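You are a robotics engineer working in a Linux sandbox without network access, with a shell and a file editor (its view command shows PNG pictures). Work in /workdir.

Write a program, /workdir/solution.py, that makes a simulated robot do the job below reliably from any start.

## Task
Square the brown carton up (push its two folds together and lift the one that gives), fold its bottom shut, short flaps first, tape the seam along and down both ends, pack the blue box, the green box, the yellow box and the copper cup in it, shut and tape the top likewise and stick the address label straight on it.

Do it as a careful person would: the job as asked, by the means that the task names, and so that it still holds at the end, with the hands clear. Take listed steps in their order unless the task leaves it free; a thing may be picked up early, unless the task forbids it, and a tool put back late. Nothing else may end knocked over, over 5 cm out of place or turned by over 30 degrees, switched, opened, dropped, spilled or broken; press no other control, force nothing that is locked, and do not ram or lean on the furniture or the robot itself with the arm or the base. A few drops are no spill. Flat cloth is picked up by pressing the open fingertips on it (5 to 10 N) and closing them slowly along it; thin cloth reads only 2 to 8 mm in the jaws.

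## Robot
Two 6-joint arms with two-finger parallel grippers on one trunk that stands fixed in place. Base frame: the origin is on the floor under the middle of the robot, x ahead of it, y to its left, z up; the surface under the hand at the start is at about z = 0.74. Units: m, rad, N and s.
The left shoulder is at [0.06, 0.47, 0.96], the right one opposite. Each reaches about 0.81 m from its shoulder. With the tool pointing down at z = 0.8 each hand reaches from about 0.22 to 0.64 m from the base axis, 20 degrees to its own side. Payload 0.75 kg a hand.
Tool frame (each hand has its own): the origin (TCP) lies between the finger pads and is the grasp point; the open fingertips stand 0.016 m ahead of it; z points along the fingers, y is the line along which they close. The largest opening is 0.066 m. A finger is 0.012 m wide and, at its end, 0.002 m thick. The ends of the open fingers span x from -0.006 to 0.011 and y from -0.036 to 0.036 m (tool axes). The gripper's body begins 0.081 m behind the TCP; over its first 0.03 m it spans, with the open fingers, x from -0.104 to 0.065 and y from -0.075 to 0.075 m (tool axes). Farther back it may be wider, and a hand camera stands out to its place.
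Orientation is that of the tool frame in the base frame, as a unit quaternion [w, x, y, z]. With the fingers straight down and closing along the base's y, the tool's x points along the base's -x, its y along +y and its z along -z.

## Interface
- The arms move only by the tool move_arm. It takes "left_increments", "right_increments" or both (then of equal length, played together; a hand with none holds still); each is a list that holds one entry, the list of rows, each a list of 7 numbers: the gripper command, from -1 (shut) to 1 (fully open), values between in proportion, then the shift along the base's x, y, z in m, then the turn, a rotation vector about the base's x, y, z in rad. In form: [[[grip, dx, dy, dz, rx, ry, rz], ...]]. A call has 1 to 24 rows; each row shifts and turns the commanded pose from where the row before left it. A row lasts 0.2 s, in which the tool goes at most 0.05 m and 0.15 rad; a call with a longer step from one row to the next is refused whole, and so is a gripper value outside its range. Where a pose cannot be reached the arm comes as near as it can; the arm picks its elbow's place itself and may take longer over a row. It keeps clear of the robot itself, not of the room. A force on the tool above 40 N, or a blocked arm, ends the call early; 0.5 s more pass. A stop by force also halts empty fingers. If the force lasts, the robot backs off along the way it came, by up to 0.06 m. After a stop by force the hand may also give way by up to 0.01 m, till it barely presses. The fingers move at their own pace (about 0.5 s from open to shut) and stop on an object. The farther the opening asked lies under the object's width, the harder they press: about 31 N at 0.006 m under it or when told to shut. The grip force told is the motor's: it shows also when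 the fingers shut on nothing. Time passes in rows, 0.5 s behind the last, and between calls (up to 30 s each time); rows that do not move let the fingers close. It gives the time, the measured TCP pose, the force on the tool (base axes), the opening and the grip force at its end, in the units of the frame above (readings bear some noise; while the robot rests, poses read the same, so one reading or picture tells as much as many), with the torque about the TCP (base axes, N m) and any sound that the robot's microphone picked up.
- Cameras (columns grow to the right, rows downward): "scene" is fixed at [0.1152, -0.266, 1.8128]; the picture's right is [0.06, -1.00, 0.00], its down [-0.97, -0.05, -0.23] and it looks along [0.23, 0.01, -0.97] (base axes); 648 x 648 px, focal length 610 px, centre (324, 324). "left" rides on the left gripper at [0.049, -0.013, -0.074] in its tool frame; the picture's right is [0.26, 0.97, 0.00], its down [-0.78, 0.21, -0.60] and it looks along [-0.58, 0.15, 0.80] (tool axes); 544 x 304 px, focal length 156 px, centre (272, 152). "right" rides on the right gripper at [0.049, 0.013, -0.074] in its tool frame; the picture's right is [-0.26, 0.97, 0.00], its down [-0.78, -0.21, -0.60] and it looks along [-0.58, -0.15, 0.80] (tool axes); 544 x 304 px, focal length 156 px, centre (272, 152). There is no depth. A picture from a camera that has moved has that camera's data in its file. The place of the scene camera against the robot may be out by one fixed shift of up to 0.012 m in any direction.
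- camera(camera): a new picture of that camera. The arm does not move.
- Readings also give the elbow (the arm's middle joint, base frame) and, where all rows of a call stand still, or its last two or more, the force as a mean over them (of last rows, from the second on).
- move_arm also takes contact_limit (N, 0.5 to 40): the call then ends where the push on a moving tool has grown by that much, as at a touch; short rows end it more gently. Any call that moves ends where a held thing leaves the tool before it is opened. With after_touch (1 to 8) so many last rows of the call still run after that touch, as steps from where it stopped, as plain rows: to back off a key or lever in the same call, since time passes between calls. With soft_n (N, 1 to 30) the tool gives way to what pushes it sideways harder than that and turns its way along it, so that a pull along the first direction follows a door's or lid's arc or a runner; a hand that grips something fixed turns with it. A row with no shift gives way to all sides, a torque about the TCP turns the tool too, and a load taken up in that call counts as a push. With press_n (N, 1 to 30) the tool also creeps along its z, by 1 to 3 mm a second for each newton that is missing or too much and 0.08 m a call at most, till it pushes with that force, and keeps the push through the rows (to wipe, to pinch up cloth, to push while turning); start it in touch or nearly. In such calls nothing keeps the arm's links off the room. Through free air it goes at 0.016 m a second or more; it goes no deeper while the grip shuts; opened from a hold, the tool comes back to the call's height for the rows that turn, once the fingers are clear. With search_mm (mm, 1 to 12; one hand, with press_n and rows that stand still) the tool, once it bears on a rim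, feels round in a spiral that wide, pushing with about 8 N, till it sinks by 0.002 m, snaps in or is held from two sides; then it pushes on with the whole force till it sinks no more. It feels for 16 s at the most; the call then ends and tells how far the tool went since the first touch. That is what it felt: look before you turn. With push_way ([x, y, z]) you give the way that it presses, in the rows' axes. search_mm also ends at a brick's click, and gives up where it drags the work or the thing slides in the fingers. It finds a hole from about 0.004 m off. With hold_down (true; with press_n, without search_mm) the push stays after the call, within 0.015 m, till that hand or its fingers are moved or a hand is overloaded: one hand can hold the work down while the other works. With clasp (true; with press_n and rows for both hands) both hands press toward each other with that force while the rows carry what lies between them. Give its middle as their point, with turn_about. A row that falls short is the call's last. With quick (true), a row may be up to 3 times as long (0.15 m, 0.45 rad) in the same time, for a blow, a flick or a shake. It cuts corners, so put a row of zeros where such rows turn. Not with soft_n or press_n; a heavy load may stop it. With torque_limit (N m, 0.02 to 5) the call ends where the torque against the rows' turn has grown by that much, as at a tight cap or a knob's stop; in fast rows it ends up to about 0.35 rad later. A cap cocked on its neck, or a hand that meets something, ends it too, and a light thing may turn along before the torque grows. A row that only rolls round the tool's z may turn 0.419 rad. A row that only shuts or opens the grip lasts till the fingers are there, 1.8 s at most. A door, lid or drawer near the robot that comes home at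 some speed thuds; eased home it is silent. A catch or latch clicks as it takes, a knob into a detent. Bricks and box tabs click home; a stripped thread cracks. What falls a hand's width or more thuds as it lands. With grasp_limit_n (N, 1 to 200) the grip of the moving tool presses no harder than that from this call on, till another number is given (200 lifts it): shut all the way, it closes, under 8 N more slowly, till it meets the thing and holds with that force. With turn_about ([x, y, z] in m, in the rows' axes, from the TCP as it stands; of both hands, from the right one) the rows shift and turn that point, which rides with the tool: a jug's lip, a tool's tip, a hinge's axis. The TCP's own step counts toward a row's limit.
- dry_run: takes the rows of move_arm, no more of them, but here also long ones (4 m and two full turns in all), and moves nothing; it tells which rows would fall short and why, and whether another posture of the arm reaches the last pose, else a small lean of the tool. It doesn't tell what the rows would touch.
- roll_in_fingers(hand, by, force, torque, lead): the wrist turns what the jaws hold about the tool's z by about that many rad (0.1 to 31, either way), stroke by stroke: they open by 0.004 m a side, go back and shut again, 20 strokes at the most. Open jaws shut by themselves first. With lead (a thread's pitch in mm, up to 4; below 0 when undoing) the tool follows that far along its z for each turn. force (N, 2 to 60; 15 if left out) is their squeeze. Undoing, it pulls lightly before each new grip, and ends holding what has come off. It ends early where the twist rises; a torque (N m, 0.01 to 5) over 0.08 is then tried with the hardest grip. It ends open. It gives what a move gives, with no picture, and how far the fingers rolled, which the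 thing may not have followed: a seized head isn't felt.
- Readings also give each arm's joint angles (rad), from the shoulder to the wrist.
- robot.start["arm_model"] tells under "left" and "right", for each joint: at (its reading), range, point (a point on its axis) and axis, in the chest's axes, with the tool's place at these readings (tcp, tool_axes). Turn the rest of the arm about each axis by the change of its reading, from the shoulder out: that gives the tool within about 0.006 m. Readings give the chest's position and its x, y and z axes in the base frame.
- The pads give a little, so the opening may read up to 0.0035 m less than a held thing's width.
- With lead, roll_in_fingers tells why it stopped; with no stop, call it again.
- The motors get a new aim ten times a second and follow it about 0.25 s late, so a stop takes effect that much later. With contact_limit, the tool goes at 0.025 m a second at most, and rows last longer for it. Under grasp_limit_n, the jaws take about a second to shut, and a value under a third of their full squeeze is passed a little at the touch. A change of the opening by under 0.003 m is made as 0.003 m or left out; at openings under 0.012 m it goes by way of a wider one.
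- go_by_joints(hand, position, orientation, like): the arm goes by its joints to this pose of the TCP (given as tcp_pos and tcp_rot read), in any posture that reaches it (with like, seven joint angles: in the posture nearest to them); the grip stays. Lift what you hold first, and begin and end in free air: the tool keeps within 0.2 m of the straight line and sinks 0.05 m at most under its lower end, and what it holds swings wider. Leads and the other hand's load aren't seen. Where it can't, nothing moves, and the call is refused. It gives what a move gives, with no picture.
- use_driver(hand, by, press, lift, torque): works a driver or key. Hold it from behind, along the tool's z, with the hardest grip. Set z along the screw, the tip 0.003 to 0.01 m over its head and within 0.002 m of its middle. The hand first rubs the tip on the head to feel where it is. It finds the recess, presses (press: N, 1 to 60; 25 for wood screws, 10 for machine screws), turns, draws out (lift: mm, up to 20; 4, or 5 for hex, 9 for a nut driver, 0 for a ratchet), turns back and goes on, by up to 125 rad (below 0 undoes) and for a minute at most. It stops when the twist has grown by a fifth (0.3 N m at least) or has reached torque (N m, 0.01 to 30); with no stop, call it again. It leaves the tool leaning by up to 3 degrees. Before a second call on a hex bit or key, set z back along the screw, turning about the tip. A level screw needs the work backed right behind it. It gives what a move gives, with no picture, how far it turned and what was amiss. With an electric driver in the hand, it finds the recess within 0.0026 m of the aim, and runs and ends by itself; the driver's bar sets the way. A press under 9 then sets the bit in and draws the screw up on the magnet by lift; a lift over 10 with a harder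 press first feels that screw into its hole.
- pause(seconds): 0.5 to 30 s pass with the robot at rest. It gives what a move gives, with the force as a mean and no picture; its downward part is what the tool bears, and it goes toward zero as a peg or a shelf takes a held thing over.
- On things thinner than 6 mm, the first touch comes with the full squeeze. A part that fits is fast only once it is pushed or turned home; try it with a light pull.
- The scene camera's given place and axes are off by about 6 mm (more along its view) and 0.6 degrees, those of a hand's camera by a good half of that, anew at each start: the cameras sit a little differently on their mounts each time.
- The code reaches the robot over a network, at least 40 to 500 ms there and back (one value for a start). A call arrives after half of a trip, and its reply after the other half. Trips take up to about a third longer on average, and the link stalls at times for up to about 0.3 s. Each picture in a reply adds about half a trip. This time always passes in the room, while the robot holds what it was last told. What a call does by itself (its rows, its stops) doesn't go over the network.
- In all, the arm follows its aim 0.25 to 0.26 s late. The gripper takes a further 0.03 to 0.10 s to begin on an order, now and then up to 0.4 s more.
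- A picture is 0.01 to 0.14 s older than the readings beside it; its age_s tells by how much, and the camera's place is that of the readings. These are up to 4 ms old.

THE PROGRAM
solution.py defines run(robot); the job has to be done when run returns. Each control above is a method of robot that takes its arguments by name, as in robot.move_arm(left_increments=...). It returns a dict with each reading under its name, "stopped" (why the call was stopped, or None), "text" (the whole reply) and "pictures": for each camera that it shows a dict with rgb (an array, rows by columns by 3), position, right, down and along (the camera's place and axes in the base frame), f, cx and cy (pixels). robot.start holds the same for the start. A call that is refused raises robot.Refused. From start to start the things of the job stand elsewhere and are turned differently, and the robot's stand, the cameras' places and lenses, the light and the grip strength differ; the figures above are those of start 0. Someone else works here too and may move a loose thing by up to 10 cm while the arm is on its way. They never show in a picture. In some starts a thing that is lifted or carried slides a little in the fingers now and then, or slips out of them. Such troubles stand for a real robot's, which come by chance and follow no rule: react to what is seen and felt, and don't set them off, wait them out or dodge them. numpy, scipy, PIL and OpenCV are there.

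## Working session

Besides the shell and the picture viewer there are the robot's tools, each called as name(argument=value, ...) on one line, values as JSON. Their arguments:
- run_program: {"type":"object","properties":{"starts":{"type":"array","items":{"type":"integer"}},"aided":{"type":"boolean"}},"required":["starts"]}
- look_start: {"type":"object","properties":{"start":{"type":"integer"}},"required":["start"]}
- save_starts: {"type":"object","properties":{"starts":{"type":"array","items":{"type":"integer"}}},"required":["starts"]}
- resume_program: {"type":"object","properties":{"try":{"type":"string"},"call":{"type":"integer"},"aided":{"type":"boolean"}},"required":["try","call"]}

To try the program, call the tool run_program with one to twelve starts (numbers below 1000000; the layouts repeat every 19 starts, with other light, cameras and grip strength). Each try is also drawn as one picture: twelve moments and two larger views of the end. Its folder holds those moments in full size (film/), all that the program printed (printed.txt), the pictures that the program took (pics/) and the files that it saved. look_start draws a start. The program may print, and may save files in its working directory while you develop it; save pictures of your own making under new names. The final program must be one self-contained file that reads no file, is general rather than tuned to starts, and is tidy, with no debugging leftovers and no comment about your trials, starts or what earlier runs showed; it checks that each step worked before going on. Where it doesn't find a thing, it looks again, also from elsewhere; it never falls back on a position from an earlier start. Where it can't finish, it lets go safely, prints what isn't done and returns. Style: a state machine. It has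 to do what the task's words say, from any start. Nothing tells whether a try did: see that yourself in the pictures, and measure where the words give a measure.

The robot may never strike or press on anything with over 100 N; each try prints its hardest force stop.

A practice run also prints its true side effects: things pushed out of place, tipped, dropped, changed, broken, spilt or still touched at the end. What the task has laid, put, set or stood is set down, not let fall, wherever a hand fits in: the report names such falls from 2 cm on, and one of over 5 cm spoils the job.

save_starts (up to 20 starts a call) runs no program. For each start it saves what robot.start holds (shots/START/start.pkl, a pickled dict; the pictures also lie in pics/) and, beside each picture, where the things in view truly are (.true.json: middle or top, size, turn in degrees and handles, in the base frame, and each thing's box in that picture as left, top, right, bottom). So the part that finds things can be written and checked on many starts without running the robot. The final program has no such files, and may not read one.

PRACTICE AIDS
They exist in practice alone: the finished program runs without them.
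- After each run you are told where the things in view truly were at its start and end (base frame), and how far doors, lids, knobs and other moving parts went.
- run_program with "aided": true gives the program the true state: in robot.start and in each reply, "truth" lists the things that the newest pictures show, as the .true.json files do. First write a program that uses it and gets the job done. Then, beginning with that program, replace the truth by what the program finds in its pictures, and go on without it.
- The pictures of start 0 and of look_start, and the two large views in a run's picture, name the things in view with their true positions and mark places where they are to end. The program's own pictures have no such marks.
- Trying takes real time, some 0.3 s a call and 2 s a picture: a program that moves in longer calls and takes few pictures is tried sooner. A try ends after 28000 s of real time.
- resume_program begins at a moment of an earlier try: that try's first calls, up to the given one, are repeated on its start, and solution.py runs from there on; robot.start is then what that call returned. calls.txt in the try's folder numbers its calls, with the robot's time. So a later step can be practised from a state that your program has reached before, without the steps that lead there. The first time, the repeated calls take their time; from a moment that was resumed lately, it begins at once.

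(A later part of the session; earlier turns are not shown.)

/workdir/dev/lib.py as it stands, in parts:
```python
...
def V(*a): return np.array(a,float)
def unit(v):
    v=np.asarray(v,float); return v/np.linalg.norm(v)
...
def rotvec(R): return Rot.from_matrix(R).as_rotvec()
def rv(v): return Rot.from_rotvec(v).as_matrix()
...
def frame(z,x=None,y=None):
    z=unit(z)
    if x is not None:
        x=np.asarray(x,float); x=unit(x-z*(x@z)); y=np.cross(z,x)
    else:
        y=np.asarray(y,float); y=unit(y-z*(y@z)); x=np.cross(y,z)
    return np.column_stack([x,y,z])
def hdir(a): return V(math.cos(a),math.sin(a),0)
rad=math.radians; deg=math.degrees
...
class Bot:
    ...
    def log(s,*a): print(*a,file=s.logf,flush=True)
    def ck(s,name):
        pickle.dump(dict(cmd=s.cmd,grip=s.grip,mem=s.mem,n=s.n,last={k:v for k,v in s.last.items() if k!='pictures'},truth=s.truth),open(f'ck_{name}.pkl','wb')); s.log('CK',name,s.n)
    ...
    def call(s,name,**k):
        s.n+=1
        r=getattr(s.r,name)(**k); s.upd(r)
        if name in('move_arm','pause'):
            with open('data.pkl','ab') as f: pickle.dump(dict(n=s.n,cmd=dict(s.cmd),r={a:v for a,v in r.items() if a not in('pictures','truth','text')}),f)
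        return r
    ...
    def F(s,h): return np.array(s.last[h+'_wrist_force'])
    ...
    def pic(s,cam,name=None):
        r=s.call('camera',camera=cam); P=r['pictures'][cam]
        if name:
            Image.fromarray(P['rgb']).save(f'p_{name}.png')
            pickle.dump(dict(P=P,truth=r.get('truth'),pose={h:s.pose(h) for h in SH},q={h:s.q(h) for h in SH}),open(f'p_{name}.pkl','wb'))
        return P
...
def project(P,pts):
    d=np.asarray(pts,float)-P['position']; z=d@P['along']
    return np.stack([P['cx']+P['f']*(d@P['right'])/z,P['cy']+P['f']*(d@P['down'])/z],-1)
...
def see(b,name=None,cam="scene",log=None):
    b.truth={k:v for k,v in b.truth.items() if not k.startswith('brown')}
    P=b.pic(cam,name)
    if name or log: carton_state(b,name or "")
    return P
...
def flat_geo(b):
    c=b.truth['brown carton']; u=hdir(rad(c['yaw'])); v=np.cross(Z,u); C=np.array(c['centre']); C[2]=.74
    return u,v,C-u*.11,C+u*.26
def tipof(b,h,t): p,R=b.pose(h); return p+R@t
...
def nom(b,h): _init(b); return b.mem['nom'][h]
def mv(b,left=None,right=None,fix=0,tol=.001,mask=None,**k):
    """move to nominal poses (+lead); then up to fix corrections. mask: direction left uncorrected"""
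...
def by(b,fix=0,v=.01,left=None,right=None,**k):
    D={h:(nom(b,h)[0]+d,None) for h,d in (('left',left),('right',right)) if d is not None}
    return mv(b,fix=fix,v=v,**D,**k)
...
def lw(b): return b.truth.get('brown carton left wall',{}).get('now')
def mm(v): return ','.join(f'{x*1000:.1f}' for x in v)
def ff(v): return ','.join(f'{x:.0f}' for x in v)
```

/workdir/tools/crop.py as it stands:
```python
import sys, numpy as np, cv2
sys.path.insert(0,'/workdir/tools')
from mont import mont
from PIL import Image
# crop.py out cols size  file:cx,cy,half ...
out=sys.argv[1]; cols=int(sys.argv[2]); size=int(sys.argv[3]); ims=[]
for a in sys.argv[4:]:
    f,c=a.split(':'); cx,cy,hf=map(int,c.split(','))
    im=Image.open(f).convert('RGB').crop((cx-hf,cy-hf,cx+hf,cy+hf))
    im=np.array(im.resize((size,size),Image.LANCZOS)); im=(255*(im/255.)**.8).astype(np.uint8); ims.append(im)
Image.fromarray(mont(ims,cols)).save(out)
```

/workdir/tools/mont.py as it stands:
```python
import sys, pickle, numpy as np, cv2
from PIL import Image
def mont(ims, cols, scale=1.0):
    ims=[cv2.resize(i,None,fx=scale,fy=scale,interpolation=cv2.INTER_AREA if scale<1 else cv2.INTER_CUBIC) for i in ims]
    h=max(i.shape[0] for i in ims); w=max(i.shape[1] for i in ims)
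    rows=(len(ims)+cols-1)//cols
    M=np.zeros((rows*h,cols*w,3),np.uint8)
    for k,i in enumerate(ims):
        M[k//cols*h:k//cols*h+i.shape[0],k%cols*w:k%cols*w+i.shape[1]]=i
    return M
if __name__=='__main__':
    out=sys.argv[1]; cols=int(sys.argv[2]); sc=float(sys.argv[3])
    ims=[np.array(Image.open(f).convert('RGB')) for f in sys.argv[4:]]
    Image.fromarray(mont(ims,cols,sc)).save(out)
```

View /workdir/view/a.png

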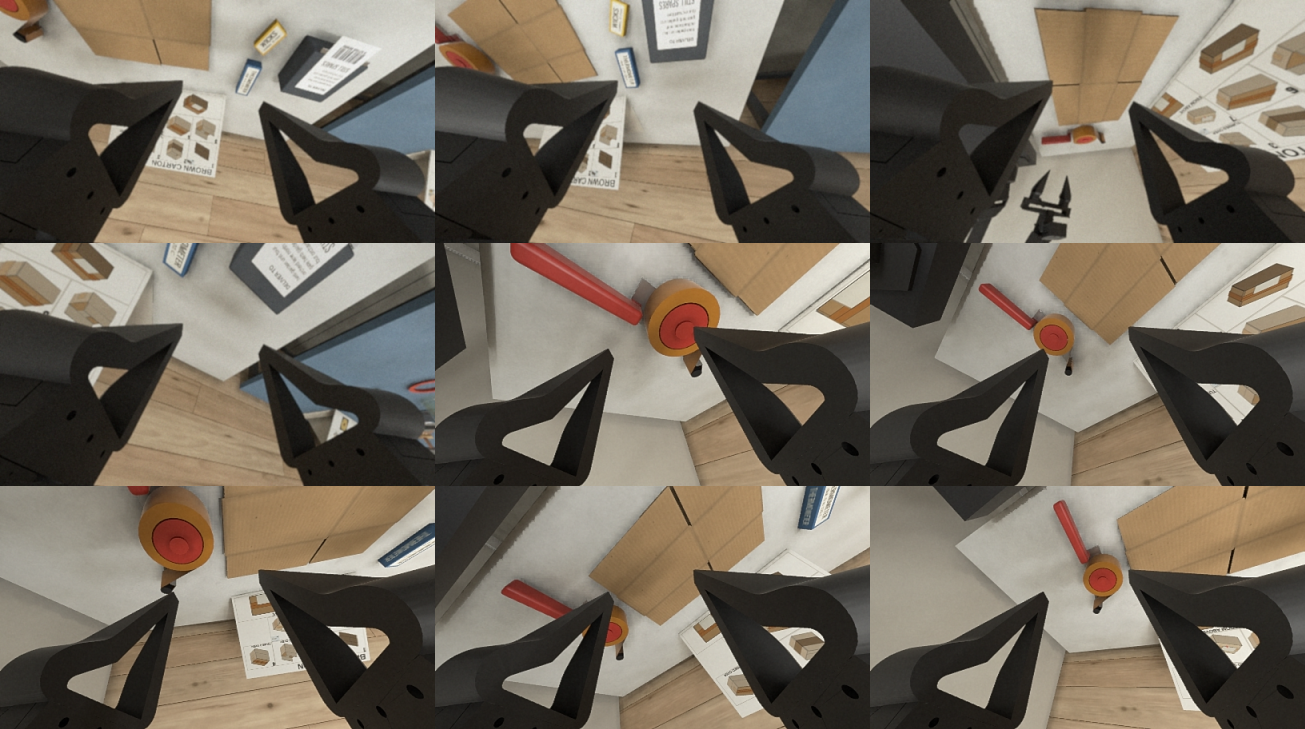

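```bash
cd /workdir; cat > dev/vis.py <<'E'
from lib import *
from scipy.ndimage import map_coordinates
def moved(P,x):
    Q=dict(P); R=rv(x[3:6]); Q['position']=P['position']+x[:3]
    for k in('right','down','along'): Q[k]=R@P[k]
    return Q
def brown(rgb):
    f=cv2.GaussianBlur(rgb.astype(np.float32),(0,0),.7)
    return (f[...,0]-f[...,2])/(f.sum(-1)+30)*3, f.max(-1)
def samp(im,uv): return map_coordinates(im,[uv[...,1]-.5,uv[...,0]-.5],order=1,mode='nearest')
def flat_outline(u,v,LF,step=.008):
    """points on the flat carton's outline with outward normals (top and bottom edge both given)"""
    zt=lambda s:.0068+.035*min(s,.15); zb=lambda s:max(0,s-.22)*.035
    segs=[((0,-.05),(0,.05),-u),((.37,-.05),(.37,.05),u)]
    for g in(-1,1):
        segs+=[((.003,g*.05),(.003,g*.125),-u),((.367,g*.05),(.367,g*.125),u),((.003,g*.125),(.367,g*.125),g*v)]
    T,B,N=[],[],[]
    for a,c,n in segs:
        a,c=V(*a),V(*c); k=int(np.linalg.norm(c-a)/step)
        for i in range(k):
            s,w=a+(c-a)*(i+.5)/k; q=LF+u*s+v*w
            T.append(q+Z*zt(s)); B.append(q+Z*zb(s)); N.append(n)
    return np.array(T),np.array(B),np.array(N)
def find_edges(P,F,pts,nrm,R):
    B,M=F; z=(pts-P['position'])@P['along']
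    uv=project(P,pts); t=project(P,pts+np.cross(Z,nrm)*.002)-uv; t/=np.linalg.norm(t,axis=1,keepdims=True)
    n=np.stack([t[:,1],-t[:,0]],1); n*=np.sign(((project(P,pts+nrm*.002)-uv)*n).sum(1))[:,None]
    s=np.arange(-R-3,R+3.01,.5); g=uv[:,None]+n[:,None]*s[None,:,None]
    b=samp(B,g); m=samp(M,g); H,W=B.shape
    ins=(g[...,0]>1)&(g[...,0]<W-1)&(g[...,1]>1)&(g[...,1]<H-1)&(m>70)
    d=b[:,4:-8]-b[:,8:-4]; ok=ins[:,:-12]&ins[:,12:]&ins[:,6:-6]&(b[:,:-12]>.3)&(b[:,12:]<.25)
    d=np.where(ok,d,0); k=d.argmax(1); i=np.arange(len(k)); good=(d[i,k]>.1)&(z>.03)
    kk=np.clip(k,1,d.shape[1]-2); a,c,e=d[i,kk-1],d[i,kk],d[i,kk+1]; off=np.clip((a-e)/(2*(a-2*c+e)-1e-9),-1,1)*.5
    return uv+n*(s[6:-6][k]+off)[:,None],n,good
E
cat > dev/cal1.py <<'E'
import glob,sys
from vis import *
from scipy.optimize import least_squares
out=[]
for S in (6,8,12):
  fs=sorted(glob.glob(f'/workdir/runs/006_start{S}/p_*.pkl')); D=[pickle.load(open(f,'rb')) for f in fs]
  T={t['name']:t for d in D for t in d['truth']}
  c=T['brown carton']; C=V(*c['centre']); C[2]=.74
  K=V(*T['brown carton back wall']['centre']); u=K-C; u[2]=0; u=unit(unit(u)+hdir(rad(c['yaw']))); v=np.cross(Z,u); LF=C-u*.11
  Tp,Bt,N=flat_outline(u,v,LF)
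  for f,d in zip(fs,D):
    P=d['P']; F=brown(P['rgb']); x=np.zeros(6)
    pts=np.where((((P['position']-Tp)*N).sum(1)>0)[:,None],Bt,Tp)
    for R in(20,14,8,4,3):
        e,n,g=find_edges(moved(P,x),F,pts,N,R)
        if g.sum()<10: break
        r=least_squares(lambda x:np.r_[((project(moved(P,x),pts[g])-e[g])*n[g]).sum(1),x[:3]/.02,x[3:]/.15],x,loss='soft_l1',f_scale=R/6); x=r.x
    if g.sum()<45: continue
    cov=np.linalg.inv(r.jac.T@r.jac); sd=np.sqrt(np.diag(cov))*.5
    h='left' if '_l' in f else 'right'; Rt=d['pose'][h][1]
    dT=x[:3]+(rv(x[3:])-np.eye(3))@(d['pose'][h][0]-P['position'])
    print(S,f[-7:-4],g.sum(),f'rms{np.sqrt((r.fun**2).mean()):.2f} sd{sd[:3].max()*1000:.1f} dcam',mm(x[:3]),'dTCP',mm(dT),'rotB',np.degrees(x[3:]).round(1),'rotT',np.degrees(Rt.T@x[3:]).round(1))
    out.append(dict(S=S,h=h,x=x,J=r.jac,q=d['q'][h],pose=d['pose'][h],cam=P['position']))
pickle.dump(out,open('/workdir/dev/cal1.pkl','wb'))
E
cd dev; python3 cal1.py
```

```text
6 l00 80 rms0.45 sd1.4 dcam 10.0,3.3,6.7 dTCP 7.9,3.4,3.4 rotB [ 0.9  2.4 -0.5] rotT [ 1.2  2.3 -0.3]
6 l03 68 rms1.82 sd65.7 dcam -58.0,-39.3,-171.5 dTCP -46.2,-42.0,-142.5 rotB [  0.8 -24.9  -2.7] rotT [-24.   -6.2   3.1]
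6 l06 80 rms0.35 sd5.9 dcam -6.3,-8.8,21.6 dTCP -7.2,-5.5,20.6 rotB [2.9 0.9 0.6] rotT [-2.9  1.2  0.5]
6 l09 72 rms0.43 sd5.0 dcam -6.0,7.3,7.1 dTCP -7.1,7.0,6.2 rotB [-0.2  1.3 -0.3] rotT [ 1.3  0.2 -0.3]
6 l12 96 rms0.80 sd2.3 dcam 14.3,1.6,12.1 dTCP 10.4,1.8,8.9 rotB [ 0.7  3.1 -0.7] rotT [ 0.9  3.1 -0.3]
6 l15 67 rms0.20 sd3.7 dcam 2.4,4.5,6.7 dTCP 0.5,3.1,5.5 rotB [-0.8  1.6 -0.5] rotT [1.4 1.1 0.1]
6 l18 80 rms0.60 sd3.7 dcam -0.7,-11.8,9.8 dTCP -1.7,-10.7,6.6 rotB [ 1.9  1.2 -0.2] rotT [ 0.9  2.1 -0.1]
6 l21 85 rms0.29 sd1.5 dcam 6.0,6.8,10.3 dTCP 3.0,6.4,8.5 rotB [ 0.2  2.1 -0.7] rotT [1.7 1.4 0.4]
6 l24 140 rms0.48 sd1.3 dcam 1.6,5.3,7.1 dTCP -0.2,6.0,5.2 rotB [ 1.   1.7 -0.3] rotT [ 1.9  0.8 -0.2]
6 l30 105 rms0.46 sd2.4 dcam 5.4,4.7,11.2 dTCP 3.5,3.3,10.8 rotB [-0.7  1.3 -1. ] rotT [ 1.6  0.8 -0.2]
6 l36 85 rms0.53 sd1.1 dcam 1.7,4.6,8.4 dTCP -0.7,4.7,6.9 rotB [ 0.6  1.7 -0.8] rotT [1.8 0.7 0.2]
6 l39 68 rms0.40 sd17.2 dcam 12.8,7.0,18.7 dTCP 9.5,6.4,16.2 rotB [ 0.2  2.7 -0.9] rotT [-0.5  2.8  0.6]
6 r06 71 rms0.73 sd3.6 dcam 16.1,-7.4,-10.2 dTCP 15.2,-4.9,-8.5 rotB [2.3 0.6 0.3] rotT [-1.  -2.1  0.4]
6 r09 78 rms0.42 sd8.7 dcam 6.1,-5.9,-6.4 dTCP 7.5,-5.2,-6.1 rotB [ 0.8 -1.3 -0.7] rotT [-1.4 -0.7  0.6]
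6 r12 63 rms2.31 sd22.5 dcam -307.2,9.6,31.1 dTCP -289.8,-9.1,71.7 rotB [ -5.6 -28.3 -10.7] rotT [ 23.1 -18.4   8.8]
6 r18 76 rms0.30 sd3.7 dcam 5.8,4.0,-5.9 dTCP 7.2,4.7,-3.4 rotB [ 0.4 -1.8  0.3] rotT [-0.1 -1.8 -0.3]
6 r21 101 rms0.38 sd2.4 dcam -5.5,3.2,-5.3 dTCP -2.1,2.2,-3.1 rotB [-0.2 -2.5 -0.8] rotT [ 1.6 -2.1  0.4]
6 r24 105 rms0.31 sd2.5 dcam -1.1,5.3,-8.3 dTCP 1.1,6.5,-4.9 rotB [ 0.8 -2.6  0.4] rotT [ 1.9 -2.1 -0.2]
6 r27 105 rms0.21 sd1.5 dcam 1.3,-0.8,-3.9 dTCP 3.6,0.6,-2.3 rotB [ 1.2 -1.9 -0. ] rotT [-1.8 -1.4 -0.2]
6 r30 82 rms0.33 sd2.5 dcam -1.0,4.5,-0.9 dTCP -0.4,7.3,0.7 rotB [ 1.9 -1.1  1.2] rotT [-2.2 -1.3  0.1]
6 r33 126 rms0.30 sd1.8 dcam 0.8,1.3,-5.5 dTCP 3.1,1.8,-3.2 rotB [ 0.7 -2.  -0.2] rotT [-0.2 -2.1 -0.2]
6 r36 47 rms0.23 sd7.7 dcam 1.6,-1.7,-0.3 dTCP 4.5,-0.7,1.6 rotB [ 0.4 -2.3  0.6] rotT [-0.7 -2.2 -0.2]
6 r39 71 rms0.47 sd4.2 dcam 0.1,-3.6,-3.6 dTCP 2.7,-0.4,-3.0 rotB [ 2.3 -2.   0.7] rotT [-2.7 -1.6  0. ]
8 l00 64 rms0.53 sd3.7 dcam -7.0,-8.1,2.3 dTCP -3.4,-2.8,1.3 rotB [-1.8  2.4  6. ] rotT [-0.5 -0.1 -6.7]
8 l03 49 rms0.36 sd10.0 dcam -2.6,-0.0,4.9 dTCP 1.1,3.0,7.1 rotB [-2.2 -0.4  4.4] rotT [-0.7  0.6 -4.8]
8 l06 62 rms0.44 sd9.6 dcam 0.6,-15.3,17.0 dTCP -1.4,-8.7,14.9 rotB [-1.2  1.6  6.1] rotT [-1.1  1.  -6.3]
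8 l09 105 rms0.53 sd2.5 dcam -13.7,0.1,-0.1 dTCP -7.9,3.9,1.9 rotB [-3.4  2.   6.1] rotT [-0.8 -0.4 -7.2]
8 l12 60 rms0.25 sd6.8 dcam -2.9,-8.8,-0.9 dTCP -0.7,-3.3,-1.9 rotB [-0.9  1.6  7. ] rotT [ 0.1 -0.9 -7.2]
8 l15 76 rms0.30 sd9.7 dcam 2.3,-4.9,2.8 dTCP 2.8,-0.1,1.8 rotB [-1.3  1.4  6.2] rotT [ 0.5 -0.  -6.5]
8 l18 95 rms0.79 sd2.0 dcam -7.5,-3.4,-0.3 dTCP -1.9,-0.9,-0.5 rotB [-1.3  3.4  5.7] rotT [-0.2 -0.1 -6.7]
8 l21 59 rms0.48 sd2.7 dcam -7.3,-2.4,3.3 dTCP -3.6,2.4,3.2 rotB [-0.7  0.7  6.9] rotT [-0.1 -0.2 -7. ]
8 l24 123 rms0.38 sd1.4 dcam -7.3,-0.1,1.0 dTCP -2.1,1.1,1.9 rotB [-1.6  2.9  5.8] rotT [ 0.3 -0.  -6.7]
8 l30 90 rms1.53 sd2.8 dcam -189.0,-78.7,-5.8 dTCP -164.0,-50.4,6.0 rotB [  9.2 -16.2  19.6] rotT [-22.9 -14.2  -2.3]
8 l36 101 rms0.68 sd2.7 dcam -6.9,-3.7,3.4 dTCP -1.6,-1.1,2.6 rotB [-0.6  3.3  6.3] rotT [ 0.4  0.4 -7.1]
8 r06 51 rms0.33 sd2.7 dcam -5.0,1.7,-3.5 dTCP -2.2,-3.4,-5.6 rotB [-3.5 -1.2 -1.8] rotT [2.1 3.6 0.5]
8 r09 77 rms0.34 sd6.5 dcam 3.7,-5.8,-13.1 dTCP 1.3,-10.6,-11.9 rotB [-2.7  0.8 -2.2] rotT [ 2.7 -0.5  2.3]
8 r12 55 rms0.45 sd10.5 dcam -1.6,4.3,-6.8 dTCP -2.3,-0.3,-8.7 rotB [-2.6  1.1 -1.7] rotT [1.9 2.6 0.7]
8 r18 76 rms0.38 sd2.9 dcam -0.0,5.1,-10.7 dTCP -0.7,1.4,-12.0 rotB [-2.4  0.9 -1.3] rotT [2.5 1.4 0.3]
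8 r21 84 rms0.35 sd4.7 dcam -2.9,-1.7,-11.2 dTCP -2.4,-7.4,-12.8 rotB [-3.5  0.2 -1.7] rotT [3.  1.8 1.7]
8 r24 111 rms0.28 sd2.5 dcam 1.7,-1.5,-12.7 dTCP 3.8,-5.2,-13.1 rotB [-2.7 -1.3 -1.2] rotT [2.5 2.  0.1]
8 r27 100 rms0.23 sd1.3 dcam 3.4,-3.3,-13.6 dTCP 3.2,-7.4,-12.8 rotB [-2.7  0.  -0.8] rotT [ 2.6 -1.1  0.3]
8 r30 71 rms0.43 sd4.2 dcam 7.4,1.2,-9.5 dTCP 8.2,-1.7,-6.6 rotB [-1.8 -1.9 -1.4] rotT [ 2.4 -1.7 -0.1]
8 r33 124 rms0.27 sd1.3 dcam 1.7,-1.4,-12.7 dTCP 1.7,-6.1,-13.5 rotB [-3.3  0.2 -0.8] rotT [3.3 0.7 0.4]
8 r36 56 rms0.40 sd10.6 dcam 6.3,-11.9,-13.4 dTCP 5.3,-15.5,-12.3 rotB [-2.   0.  -1.6] rotT [ 2.1 -0.   1.5]
8 r39 70 rms0.17 sd2.1 dcam 4.9,-6.4,-12.3 dTCP 6.5,-10.3,-8.3 rotB [-3.  -2.2 -0.9] rotT [ 2.7 -2.5  0.9]
12 l00 61 rms0.38 sd2.0 dcam 2.4,6.6,-1.6 dTCP 3.2,7.6,-1.5 rotB [-0.8  0.7  1.5] rotT [ 0.1 -0.3 -1.8]
12 l03 72 rms1.17 sd6.1 dcam -41.3,-78.1,98.6 dTCP -37.9,-61.8,90.5 rotB [11.9  0.1  5.2] rotT [-2.6 12.4  2.6]
12 l06 56 rms0.47 sd9.3 dcam -3.1,3.7,-1.7 dTCP -3.1,3.8,-1.7 rotB [-0.3  0.   0.2] rotT [ 0.2 -0.  -0.3]
12 l09 69 rms0.91 sd8.1 dcam 5.8,7.5,-5.8 dTCP 6.3,7.2,-4.4 rotB [-1.8  0.8  0.8] rotT [ 0.6 -1.1 -1.8]
12 l12 50 rms0.26 sd2.6 dcam 2.5,5.6,0.9 dTCP 2.6,6.5,0.5 rotB [-0.7  0.8  1.8] rotT [ 0.6 -0.1 -2. ]
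12 l15 64 rms0.36 sd9.7 dcam 3.5,6.4,-1.9 dTCP 2.7,5.5,-2.3 rotB [-1.8  1.1  1. ] rotT [ 1.8  0.1 -1.4]
12 l18 77 rms1.78 sd4.5 dcam 87.5,-37.1,-18.9 dTCP 66.4,-35.6,-32.4 rotB [ 6.4 13.5 -8.6] rotT [15.3  7.8  1.2]
12 l24 96 rms1.62 sd3.2 dcam 106.1,-41.0,24.7 dTCP 85.6,-34.0,10.0 rotB [ 9.5 12.9 -7.1] rotT [15.9  6.4  3.4]
12 l30 88 rms1.37 sd5.7 dcam -85.1,-36.8,146.8 dTCP -75.2,-13.2,133.6 rotB [17.5 -2.   9.7] rotT [-19.2   4.8  -3.6]
12 l36 93 rms1.21 sd3.5 dcam -21.9,-29.2,41.3 dTCP -14.0,-16.5,29.6 rotB [11.1 -2.4  5. ] rotT [-5.  11.2 -2.2]
12 r00 53 rms0.26 sd4.9 dcam 2.7,-3.6,-2.2 dTCP 4.1,-3.3,-1.4 rotB [-0.3 -0.7  0.8] rotT [-0.4 -0.7 -0.9]
12 r09 91 rms0.26 sd2.9 dcam 5.2,-10.6,-4.5 dTCP 6.2,-8.4,-5.0 rotB [ 1.3 -0.4  0.8] rotT [-1.3  0.3 -0.9]
12 r12 46 rms0.59 sd9.9 dcam -0.5,0.0,-0.9 dTCP 1.1,0.5,1.4 rotB [-0.2 -1.9  0.6] rotT [ 1.1 -1.6 -0.5]
12 r18 67 rms0.46 sd4.4 dcam -0.3,-0.4,0.0 dTCP 1.3,-0.5,2.6 rotB [ 0.1 -1.9 -0.1] rotT [ 0.3 -1.9 -0.1]
12 r21 75 rms0.32 sd7.2 dcam -2.7,-5.8,-3.3 dTCP -0.2,-3.5,-0.5 rotB [ 1.6 -2.3  0.5] rotT [-0.2 -2.7 -0.9]
12 r24 89 rms0.34 sd2.5 dcam -1.3,-5.6,-8.2 dTCP 0.1,-2.0,-4.0 rotB [ 2.1 -2.6  1.5] rotT [ 1.1 -3.5 -0.7]
12 r27 103 rms0.44 sd1.2 dcam 3.9,-7.5,1.2 dTCP 5.0,-4.7,1.4 rotB [ 1.7 -0.7  0.8] rotT [-1.8  0.1 -0.7]
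12 r30 67 rms0.48 sd8.8 dcam 1.2,-4.1,3.3 dTCP 1.3,-1.9,3.2 rotB [1.2 0.  1.1] rotT [-1.6 -0.1 -0.1]
12 r33 89 rms0.34 sd2.2 dcam 4.8,-10.9,-0.8 dTCP 5.8,-7.4,0.9 rotB [ 2.3 -1.1  0.9] rotT [-2.1 -1.4 -0.8]
12 r36 85 rms0.30 sd2.6 dcam 3.4,-8.1,-0.5 dTCP 4.7,-5.5,-0.7 rotB [ 1.4 -0.6  1.1] rotT [-1.6 -0.6 -0.9]
12 r39 88 rms0.39 sd2.0 dcam 1.9,-4.0,1.2 dTCP 2.6,-1.4,0.3 rotB [1.4 0.  1.2] rotT [-1.5  0.1 -1. ]
```

```bash
cd /workdir/dev; cat > cal2.py <<'E'
from vis import *
from scipy.optimize import least_squares
D=[d for d in pickle.load(open('cal1.pkl','rb')) if np.abs(d['x'][:3]).max()<.025]
def axes(h,q):
    s=SG[h]; R1=rot(Z,s*q[0]); R2=R1@rot(Y,q[1]); e=SH[h]+R2@V(.0596,0,.3); R3=R2@rot(Y,q[2]); w=e+R3@V(0,0,.3)
    R4=R3@rot(Z,s*q[3]); R5=R4@rot(Y,q[4])
    return [(SH[h],s*Z),(SH[h],R1[:,1]),(e,R1[:,1]),(w,s*R3[:,2]),(w,R4[:,1]),(w,s*R5[:,2])],e,w,R5[:,2]
def grav(h,q):
    A,e,w,z=axes(h,q); M=[((SH[h]+e)/2,.8,1),((e+w)/2,.7,2),(w+.08*z,.9,5)]
    return np.array([sum(np.cross(c-p,-Z*9.8*m)@a for c,m,k in M if k>=j) for j,(p,a) in enumerate(A)])
keys=sorted({(d['S'],d['h']) for d in D})
for d in D:
    A=axes(d['h'],d['q'])[0]; d['Jq']=np.array([np.r_[np.cross(a,d['cam']-p),a] for p,a in A]).T; d['g']=grav(d['h'],d['q'])
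    p,R=d['pose']; pf,Rf,_,_=fk(d['h'],d['q']); d['fk']=(p-pf,rotvec(R@Rf.T))
print('fk diff',np.abs([d['fk'][0] for d in D]).max(0),np.abs([d['fk'][1] for d in D]).max(0))
def run(useg,useb=0):
    def res(x,full=False):
        r=[];o=[]
        for d in D:
            k=keys.index((d['S'],d['h'])); y=x[12*k:12*k+12]; R=d['pose'][1]; S=[6,8,12].index(d['S']); cp=x[84+3*S:87+3*S]
            m=d['Jq']@(y[:6]+useg*x[72:78]*d['g']+useb*x[78:84]*np.tanh(d['g']/.1))+np.r_[R@y[6:9],R@y[9:]]
            m=m+np.r_[V(cp[0],cp[1],0)+np.cross(Z*cp[2],d['cam']-V(.38,-.15,.74)),Z*cp[2]]
            L=np.linalg.cholesky(d['J'].T@d['J']).T; r.append(L@(m-d['x'])); o.append(m-d['x'])
        if full: return np.array(r),np.array(o)
        return np.r_[np.concatenate(r),x[:72]/np.tile([.05]*6+[.002]*3+[.005]*3,6),x[72:84]/.05,x[84:]/np.tile([.0005,.0005,.005],3)]
    s=least_squares(res,np.zeros(93),loss='soft_l1'); r,o=res(s.x,True)
    print('g',useg,'b',useb,'cost',s.cost.round(1),'median chi',np.median(np.linalg.norm(r,axis=1)).round(2),'med abs pos',mm(np.median(np.abs(o[:,:3]),0)),'rot',np.degrees(np.median(np.abs(o[:,3:]),0)).round(2))
    for i,k in enumerate(keys): print(' ',k,np.degrees(s.x[12*i:12*i+6]).round(1),mm(s.x[12*i+6:12*i+9]),np.degrees(s.x[12*i+9:12*i+12]).round(1))
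    print('  compl deg/Nm',np.degrees(s.x[72:78]).round(2),'backlash',np.degrees(s.x[78:84]).round(2))
run(0);run(1);run(1,1)
E
python3 cal2.py
```

```text
fk diff [0.0007 0.0009 0.0011] [0.0035 0.0033 0.0031]
g 0 b 0 cost 272.1 median chi 3.55 med abs pos 3.1,3.1,2.5 rot [0.4  0.49 0.21]
  (6, 'left') [-0.9 -0.4  0.3  0.9  1.5 -1. ] -4.7,-2.9,-3.1 [ 0.3 -0.1  0. ]
  (6, 'right') [ 0.9 -0.2  0.1 -1.4 -1.6  1.1] -1.0,0.6,2.6 [-0.1  0.   0. ]
  (8, 'left') [ 0.3  0.4 -0.3  0.5 -0.3  6.2] -2.5,-4.4,-2.0 [-0.2  0.1  0. ]
  (8, 'right') [ 0.3  0.1  0.5 -3.   1.4  3.2] 0.3,1.3,6.1 [0.5 0.3 0. ]
  (12, 'left') [-1.4  0.1  0.8  1.7 -0.8 -0.3] -0.5,1.0,-0.5 [ 0.2 -0.1 -0. ]
  (12, 'right') [ 0.   0.  -0.2  0.2 -1.2 -1.3] -3.7,-3.9,1.9 [-0.2 -0.1  0. ]
  compl deg/Nm [-0.  0.  0. -0. -0.  0.] backlash [-0.  0. -0.  0. -0.  0.]
g 1 b 0 cost 249.6 median chi 3.38 med abs pos 3.4,2.7,2.0 rot [0.32 0.49 0.21]
  (6, 'left') [-0.8 -1.2  0.9  1.   1.4 -0.9] -5.5,-3.4,-1.6 [ 0.2 -0.   0.1]
  (6, 'right') [ 0.9 -1.   0.7 -1.4 -1.7  1. ] -1.4,0.1,4.2 [-0.2  0.   0. ]
  (8, 'left') [ 0.3 -0.4  0.3  0.6 -0.4  6.1] -3.6,-4.8,-0.5 [-0.1  0.2  0. ]
  (8, 'right') [ 0.3 -0.7  1.2 -3.   1.3  3.2] 0.7,1.5,7.2 [0.5 0.2 0. ]
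  (12, 'left') [-1.5 -0.8  1.4  1.8 -0.9 -0.4] -1.4,-0.3,0.3 [ 0.1 -0.1  0. ]
  (12, 'right') [ 0.  -0.1 -0.1  0.1 -1.1 -1.3] -3.5,-3.5,1.6 [-0.2 -0.2  0. ]
  compl deg/Nm [-0.    0.06 -0.04  0.43 -0.08 -0.  ] backlash [ 0. -0. -0. -0.  0.  0.]
g 1 b 1 cost 246.0 median chi 3.29 med abs pos 3.2,2.7,2.1 rot [0.34 0.46 0.21]
  (6, 'left') [-0.9 -0.6  0.3  1.   1.4 -0.9] -5.5,-3.6,-1.3 [ 0.2 -0.   0.1]
  (6, 'right') [ 0.9 -0.4  0.1 -1.4 -1.7  1. ] -1.6,0.2,4.8 [-0.2  0.   0. ]
  (8, 'left') [ 0.3  0.3 -0.4  0.6 -0.3  6.1] -3.6,-5.0,-0.1 [-0.1  0.2  0. ]
  (8, 'right') [ 0.3 -0.2  0.6 -3.   1.4  3.1] 0.6,1.6,7.9 [0.5 0.2 0. ]
  (12, 'left') [-1.5 -0.2  0.9  1.8 -0.9 -0.3] -1.2,-0.7,0.4 [ 0.  -0.1  0. ]
  (12, 'right') [ 0.   0.5 -0.8  0.1 -1.  -1.4] -3.6,-3.1,2.2 [-0.1 -0.2  0. ]
  compl deg/Nm [-0.    0.07 -0.07  1.84 -0.14 -0.  ] backlash [ 0.   -0.67  0.68 -0.19  0.04 -0.  ]
```

```bash
cd /workdir
cat > solution.py <<'E'
import sys; sys.path.insert(0,'/workdir/dev')
from lib import *
def run(robot):
    b=Bot(robot,ck='/workdir/runs/014_start6/ck_0.pkl')
    u,v,LF,RF=flat_geo(b)
    t=rad(25); RL=frame(u*math.sin(t)-Z*math.cos(t),x=-v); tl=V(0,-.034*np.sign(RL[2,1]),.016)
    t=rad(45); RR=frame(-u*math.sin(t)-Z*math.cos(t),x=-v); tr=V(0,-.034*np.sign(RR[2,1]),.016)
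    pr=RF+u*.014-RR@tr; pl=LF-u*.008-RL@tl
    f=lambda s='':b.log(b.n,s,f"{b.last['clock']:.0f}",mm(tipof(b,'left',tl)-LF),'|',mm(tipof(b,'right',tr)-RF),'|',ff(b.F('left')),'|',ff(b.F('right')),(b.last['stopped'] or '')[:50],lw(b))
    mv(b,right=(pr+Z*.05,RR,1),left=(pl+Z*.05,RL,1)); mv(b,right=(pr+Z*.025,RR),left=(pl+Z*.02,RL),fix=2)
    for i in range(12):
        by(b,left=-Z*.003,right=-Z*.003); f()
    b.pic('right','r0'); b.pic('left','l0'); b.ck('a')
    for i in range(9):
        by(b,right=Z*.003); f()
E
```

```text
(no output)
```

resume_program(try="runs/014_start6", call=6, aided=true)

```text
start 6: the program ran to its end; ended at 31 s after 27 calls; force stops 1, the hardest at 41 N; side effects: none; picture: runs/016_start6/film.png
truly, at the start (base frame, m): brown carton middle [0.404, -0.076, 0.742], turned -85.0 degrees; blue box middle [0.508, 0.161, 0.756], turned -2.0 degrees; brown carton inside top [0.359, -0.08, 0.818], turned -85.0 degrees; green box middle [0.279, 0.096, 0.754], turned -139.0 degrees; yellow box middle [0.394, 0.172, 0.752], turned 152.0 degrees; copper cup middle [0.222, 0.193, 0.761], turned -90.0 degrees; address label middle [0.4, 0.306, 0.815], turned -93.0 degrees; brown carton left bottom flap middle [0.316, -0.048, 0.748], turned to 0.0 degrees (shut 90.0, open 0.0); brown carton front bottom flap middle [0.315, -0.084, 0.742], turned to 0.0 degrees (shut 90.0, open 0.0); brown carton left wall middle [0.401, -0.041, 0.748], turned to 2.0 degrees (shut 90.0, open 0.0); label feeder middle [0.426, 0.305, 0.777], turned -93.0 degrees; brown carton back bottom flap middle [0.328, -0.233, 0.751], turned to 0.0 degrees (shut 90.0, open 0.0); brown carton back wall middle [0.416, -0.225, 0.751], turned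 to 178.0 degrees (shut 90.0, open 0.0); brown carton left top flap middle [0.486, -0.034, 0.748], turned to 0.0 degrees (shut 90.0, open 0.0); brown carton front top flap middle [0.492, -0.069, 0.742], turned to 0.0 degrees (shut 90.0, open 0.0); brown carton back top flap middle [0.505, -0.218, 0.751], turned to 0.0 degrees (shut 90.0, open 0.0)
truly, at the end (base frame, m): brown carton middle [0.404, -0.076, 0.742], turned -85.0 degrees; blue box middle [0.508, 0.161, 0.756], turned -2.0 degrees; brown carton inside top [0.359, -0.08, 0.818], turned -85.0 degrees; green box middle [0.279, 0.096, 0.754], turned -139.0 degrees; yellow box middle [0.394, 0.172, 0.752], turned 152.0 degrees; copper cup middle [0.222, 0.193, 0.761], turned -90.0 degrees; address label middle [0.4, 0.306, 0.815], turned -93.0 degrees; brown carton left wall middle [0.401, -0.041, 0.748], turned to 2.0 degrees (shut 90.0, open 0.0); brown carton right wall middle [0.419, -0.261, 0.744], turned to 2.0 degrees (shut 90.0, open 0.0); brown carton left top flap middle [0.486, -0.034, 0.748], turned to 0.0 degrees (shut 90.0, open 0.0); brown carton left bottom flap middle [0.316, -0.048, 0.748], turned to 0.0 degrees (shut 90.0, open 0.0); brown carton back wall middle [0.416, -0.225, 0.751], turned to 178.0 degrees (shut 90.0, open 0.0); brown carton right bottom flap middle [0.335, -0.268, 0.744], turned to -0.0 degrees (shut 90.0, open 0.0); brown carton right top flap middle [0.504, -0.253, 0.744], turned to -0.0 degrees (shut 90.0, open 0.0); brown carton front top flap middle [0.492, -0.069, 0.742], turned to 0.0 degrees (shut 90.0, open 0.0); brown carton front bottom flap middle [0.315, -0.084, 0.742], turned to 0.0 degrees (shut 90.0, open 0.0)
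truly, parts that move: brown carton left bottom flap turns from 90 (shut) to 0 (open) degrees: 0 at the start, 0 to 0 on the way, 0 at the end; brown carton front bottom flap turns from 90 (shut) to 0 (open) degrees: 0 at the start, 0 to 0 on the way, 0 at the end; brown carton left wall turns from 90 (shut) to 0 (open) degrees: 2 at the start, 2 to 2 on the way, 2 at the end; brown carton back bottom flap turns from 90 (shut) to 0 (open) degrees: 0 at the start, 0 to 0 on the way, 0 at the end; brown carton back wall turns from 90 (shut) to 0 (open) degrees: 178 at the start, 178 to 178 on the way, 178 at the end; brown carton left top flap turns from 90 (shut) to 0 (open) degrees: 0 at the start, 0 to 0 on the way, 0 at the end; brown carton front top flap turns from 90 (shut) to 0 (open) degrees: 0 at the start, 0 to 0 on the way, 0 at the end; brown carton back top flap turns from 90 (shut) to 0 (open) degrees: 0 at the start, 0 to 0 on the way, 0 at the end
```

```bash
cd /workdir; cd $(ls -d runs/*|tail -1); cut -c1-150 log.txt; python3 ../../tools/crop.py ../../view/a.png 2 500 p_r0.png:215,140,70 p_l0.png:330,130,70
```

```text
11  15 -0.7,7.8,17.9 | 2.4,-14.7,21.8 | -8,10,3 | -3,0,3  2.0
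12  15 -1.0,8.1,14.8 | 1.9,-14.7,19.3 | -7,8,4 | -3,-1,3  2.0
13  16 -0.7,7.9,11.7 | 1.5,-14.6,15.3 | -7,7,4 | -4,-0,4  2.0
14  17 -0.8,7.4,10.4 | 1.1,-14.5,13.4 | -5,6,3 | -4,0,3  2.0
15  18 -0.7,7.6,7.7 | 1.0,-14.5,10.8 | -5,7,4 | -5,-0,4  2.0
16  19 -1.0,7.5,3.5 | 0.8,-14.7,7.1 | -5,7,4 | -6,-1,4  2.0
17  19 -0.8,7.5,0.5 | 1.5,-14.8,5.5 | -8,10,6 | -7,-2,9  2.0
18  20 -0.4,6.9,0.4 | 1.8,-15.1,5.1 | -10,11,9 | -12,-3,15  2.0
19  21 0.1,5.6,0.3 | 1.7,-15.4,4.7 | -6,7,13 | -16,-5,23  2.0
20  22 0.6,4.9,0.2 | 1.9,-15.5,4.5 | -9,9,13 | -18,-8,29  2.0
21  23 1.1,4.2,0.2 | 2.0,-15.7,4.4 | -6,9,16 | -19,-9,34  2.0
22  24 0.9,4.0,0.5 | 1.7,-15.1,4.9 | 1,0,5 | -1,-1,5 stopped in row 1 (right hand): the force on the to 2.0
CK a 24
25  25 0.7,4.1,0.6 | 1.6,-14.8,5.3 | 1,1,4 | 2,0,-0  2.0
26  26 0.6,4.1,0.6 | 1.4,-14.7,5.4 | 0,-0,4 | 6,1,-3  2.0
27  27 0.6,4.2,0.6 | 0.1,-15.7,5.6 | 1,-1,3 | 7,-0,-7  2.0
28  27 0.6,4.2,0.7 | 0.4,-15.8,8.7 | 2,-1,2 | 6,1,-5  2.0
29  28 0.6,4.2,0.7 | 0.3,-15.8,11.5 | 2,-0,2 | 5,0,-6  2.0
30  29 0.6,4.2,0.7 | 0.1,-15.8,14.3 | 2,-1,2 | 7,-0,-7  2.0
31  30 0.6,4.2,0.7 | -0.3,-15.7,17.3 | 2,-0,1 | 5,1,-6  2.0
32  31 0.6,4.2,0.7 | 0.1,-15.9,20.5 | 1,-1,1 | 4,1,-6  2.0
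33  31 0.6,4.2,0.7 | 0.3,-15.8,23.1 | 2,-1,2 | 7,-0,-5  2.0
```

View /workdir/view/a.png

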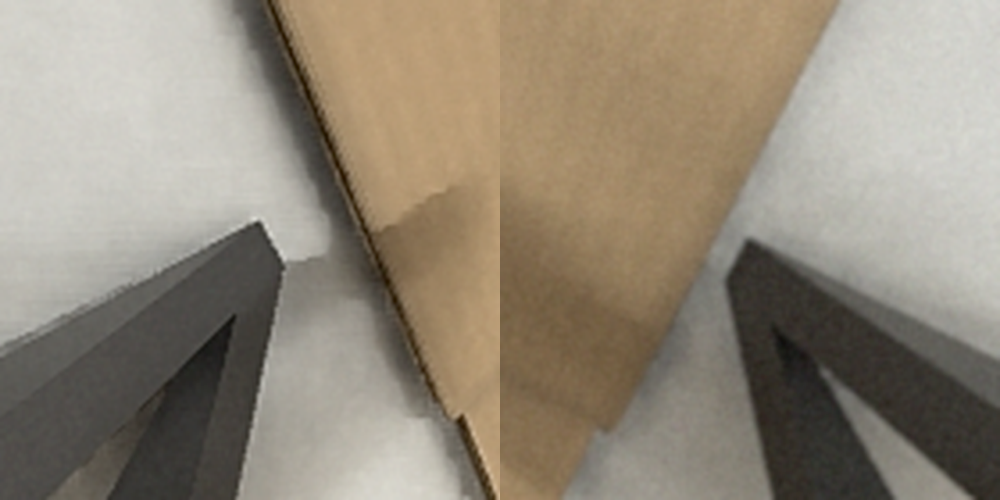

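```bash
cd /workdir; cat > solution.py <<'E'
import sys; sys.path.insert(0,'/workdir/dev')
from lib import *
def run(robot):
    b=Bot(robot,ck='/workdir/runs/016_start6/ck_a.pkl')
    u,v,LF,RF=flat_geo(b)
    RL=nom(b,'left')[1]; tl=V(0,-.034*np.sign(RL[2,1]),.016)
    RR=nom(b,'right')[1]; tr=V(0,-.034*np.sign(RR[2,1]),.016)
    f=lambda s='':b.log(b.n,s,f"{b.last['clock']:.0f}",mm(tipof(b,'left',tl)-LF),'|',mm(tipof(b,'right',tr)-RF),'|',ff(b.F('left')),'|',ff(b.F('right')),(b.last['stopped'] or '')[:50],lw(b))
    by(b,left=-Z*.004,right=Z*.015); by(b,right=-Z*.0065,fix=4,tol=.0005); f()
    for i in range(5): by(b,right=-u*.004,fix=2,mask=u,tol=.0005); f()
    b.pic('right','r0'); b.ck('a')
    for i in range(4):
        by(b,right=-u*.004+Z*.004); see(b); f()
        if b.last['stopped']: break
    b.pic('right','r1'); b.pic('left','l1')
    for i in range(3):
        by(b,right=Z*.01-u*.002); see(b); f()
    for i in range(4):
        b.call('pause',seconds=5); see(b); f()
    b.pic('right','r2'); b.ck('b')
E
```

```text
(no output)
```

resume_program(try="runs/016_start6", call=24, aided=true)

```text
start 6: the program ran to its end; ended at 71 s after 44 calls; force stops 1, the hardest at 41 N; side effects: spares carton is still touched; spares carton back is still touched; picture: runs/017_start6/film.png
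truly, at the start (base frame, m): brown carton middle [0.404, -0.076, 0.742], turned -85.0 degrees; blue box middle [0.508, 0.161, 0.756], turned -2.0 degrees; brown carton inside top [0.359, -0.08, 0.818], turned -85.0 degrees; green box middle [0.279, 0.096, 0.754], turned -139.0 degrees; yellow box middle [0.394, 0.172, 0.752], turned 152.0 degrees; copper cup middle [0.222, 0.193, 0.761], turned -90.0 degrees; address label middle [0.4, 0.306, 0.815], turned -93.0 degrees; brown carton left bottom flap middle [0.316, -0.048, 0.748], turned to 0.0 degrees (shut 90.0, open 0.0); brown carton front bottom flap middle [0.315, -0.084, 0.742], turned to 0.0 degrees (shut 90.0, open 0.0); brown carton left wall middle [0.401, -0.041, 0.748], turned to 2.0 degrees (shut 90.0, open 0.0); label feeder middle [0.426, 0.305, 0.777], turned -93.0 degrees; brown carton back bottom flap middle [0.328, -0.233, 0.751], turned to 0.0 degrees (shut 90.0, open 0.0); brown carton back wall middle [0.416, -0.225, 0.751], turned to 178.0 degrees (shut 90.0, open 0.0); brown carton left top flap middle [0.486, -0.034, 0.748], turned to 0.0 degrees (shut 90.0, open 0.0); brown carton front top flap middle [0.492, -0.069, 0.742], turned to 0.0 degrees (shut 90.0, open 0.0); brown carton back top flap middle [0.505, -0.218, 0.751], turned to 0.0 degrees (shut 90.0, open 0.0)
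truly, at the end (base frame, m): brown carton middle [0.406, -0.068, 0.742], turned -85.0 degrees; blue box middle [0.508, 0.161, 0.756], turned -2.0 degrees; brown carton inside top [0.362, -0.072, 0.818], turned -85.0 degrees; green box middle [0.279, 0.096, 0.754], turned -139.0 degrees; yellow box middle [0.394, 0.172, 0.752], turned 152.0 degrees; copper cup middle [0.222, 0.193, 0.761], turned -90.0 degrees; address label middle [0.4, 0.306, 0.815], turned -93.0 degrees; brown carton left wall middle [0.403, -0.029, 0.771], turned to 19.5 degrees (shut 90.0, open 0.0); brown carton right wall middle [0.422, -0.249, 0.767], turned to 19.5 degrees (shut 90.0, open 0.0); brown carton left top flap middle [0.487, -0.021, 0.771], turned to 0.0 degrees (shut 90.0, open 0.0); brown carton left bottom flap middle [0.318, -0.036, 0.771], turned to 0.0 degrees (shut 90.0, open 0.0); brown carton back wall middle [0.419, -0.209, 0.796], turned to 160.5 degrees (shut 90.0, open 0.0); brown carton right bottom flap middle [0.338, -0.256, 0.767], turned to -0.0 degrees (shut 90.0, open 0.0); brown carton right top flap middle [0.507, -0.241, 0.767], turned to -0.0 degrees (shut 90.0, open 0.0); brown carton front top flap middle [0.495, -0.06, 0.742], turned to 0.0 degrees (shut 90.0, open 0.0); brown carton front bottom flap middle [0.318, -0.076, 0.742], turned to 0.0 degrees (shut 90.0, open 0.0)
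truly, parts that move: brown carton left bottom flap turns from 90 (shut) to 0 (open) degrees: 0 at the start, 0 to 0 on the way, 0 at the end; brown carton front bottom flap turns from 90 (shut) to 0 (open) degrees: 0 at the start, 0 to 0 on the way, 0 at the end; brown carton left wall turns from 90 (shut) to 0 (open) degrees: 2 at the start, 2 to 19.5 on the way, 19.5 at the end; brown carton back bottom flap turns from 90 (shut) to 0 (open) degrees: 0 at the start, 0 to 0 on the way, 0 at the end; brown carton back wall turns from 90 (shut) to 0 (open) degrees: 178 at the start, 160.5 to 178 on the way, 160.5 at the end; brown carton left top flap turns from 90 (shut) to 0 (open) degrees: 0 at the start, 0 to 0 on the way, 0 at the end; brown carton front top flap turns from 90 (shut) to 0 (open) degrees: 0 at the start, 0 to 0 on the way, 0 at the end; brown carton back top flap turns from 90 (shut) to 0 (open) degrees: 0 at the start, 0 to 0 on the way, 0 at the end
```

```bash
cd /workdir; cd $(ls -d runs/*|tail -1); cut -c1-150 log.txt; python3 ../../tools/crop.py ../../view/a.png 4 330 p_r0.png:215,140,50 p_r1.png:215,140,50 p_r2.png:215,140,50 p_l1.png:330,130,50
```

```text
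30  29 2.3,3.3,0.5 | 0.6,-14.7,12.0 | -0,2,4 | 6,-1,-6  2.0
33  32 2.3,3.3,0.5 | 0.1,-10.0,12.7 | -2,2,5 | 5,0,-5  2.0
36  34 2.3,3.3,0.5 | 0.6,-5.5,14.0 | -2,2,5 | 2,0,-6  2.0
39  36 2.3,3.3,0.5 | 2.1,-1.8,14.6 | -1,2,5 | 7,-1,-4  2.0
41  38 2.3,3.3,0.5 | 0.5,1.4,13.7 | -2,2,4 | 8,-1,-4  2.0
42  39 2.4,3.3,0.5 | -0.0,4.6,13.2 | -1,2,4 | 6,-1,-4  2.0
CK a 43
45  40 2.4,3.3,0.5 | -0.5,6.3,14.9 | -1,2,5 | 8,-3,-6  2.0
47  41 2.4,3.4,0.4 | 0.8,7.3,18.7 | -2,3,5 | 8,-6,-6  2.0
49  42 2.4,3.4,0.4 | 0.4,7.7,20.6 | -2,4,7 | 4,-10,-6  2.0
51  43 2.6,3.7,0.4 | 2.4,8.2,24.9 | -2,4,7 | 7,-12,-4  2.0
55  45 3.0,4.4,0.6 | 2.9,9.3,33.2 | -2,5,6 | 3,-11,-6  2.0
57  46 3.1,4.6,0.6 | 3.8,11.1,43.7 | -2,4,7 | 3,-12,-5  9.8
59  47 3.2,4.7,0.6 | 2.6,15.2,53.8 | -2,5,8 | 4,-8,-5  18.0
61  53 3.2,4.9,0.5 | 2.5,16.3,55.5 | -2,5,6 | 3,-9,-5  18.4
63  59 3.3,5.1,0.5 | 2.8,16.7,56.5 | -2,5,7 | 3,-9,-3  18.8
65  64 3.3,5.3,0.6 | 2.7,17.3,57.2 | -3,4,5 | 2,-8,-2  19.2
67  70 3.4,5.3,0.6 | 2.6,17.5,58.1 | -3,5,6 | 3,-8,-2  19.5
CK b 68
```

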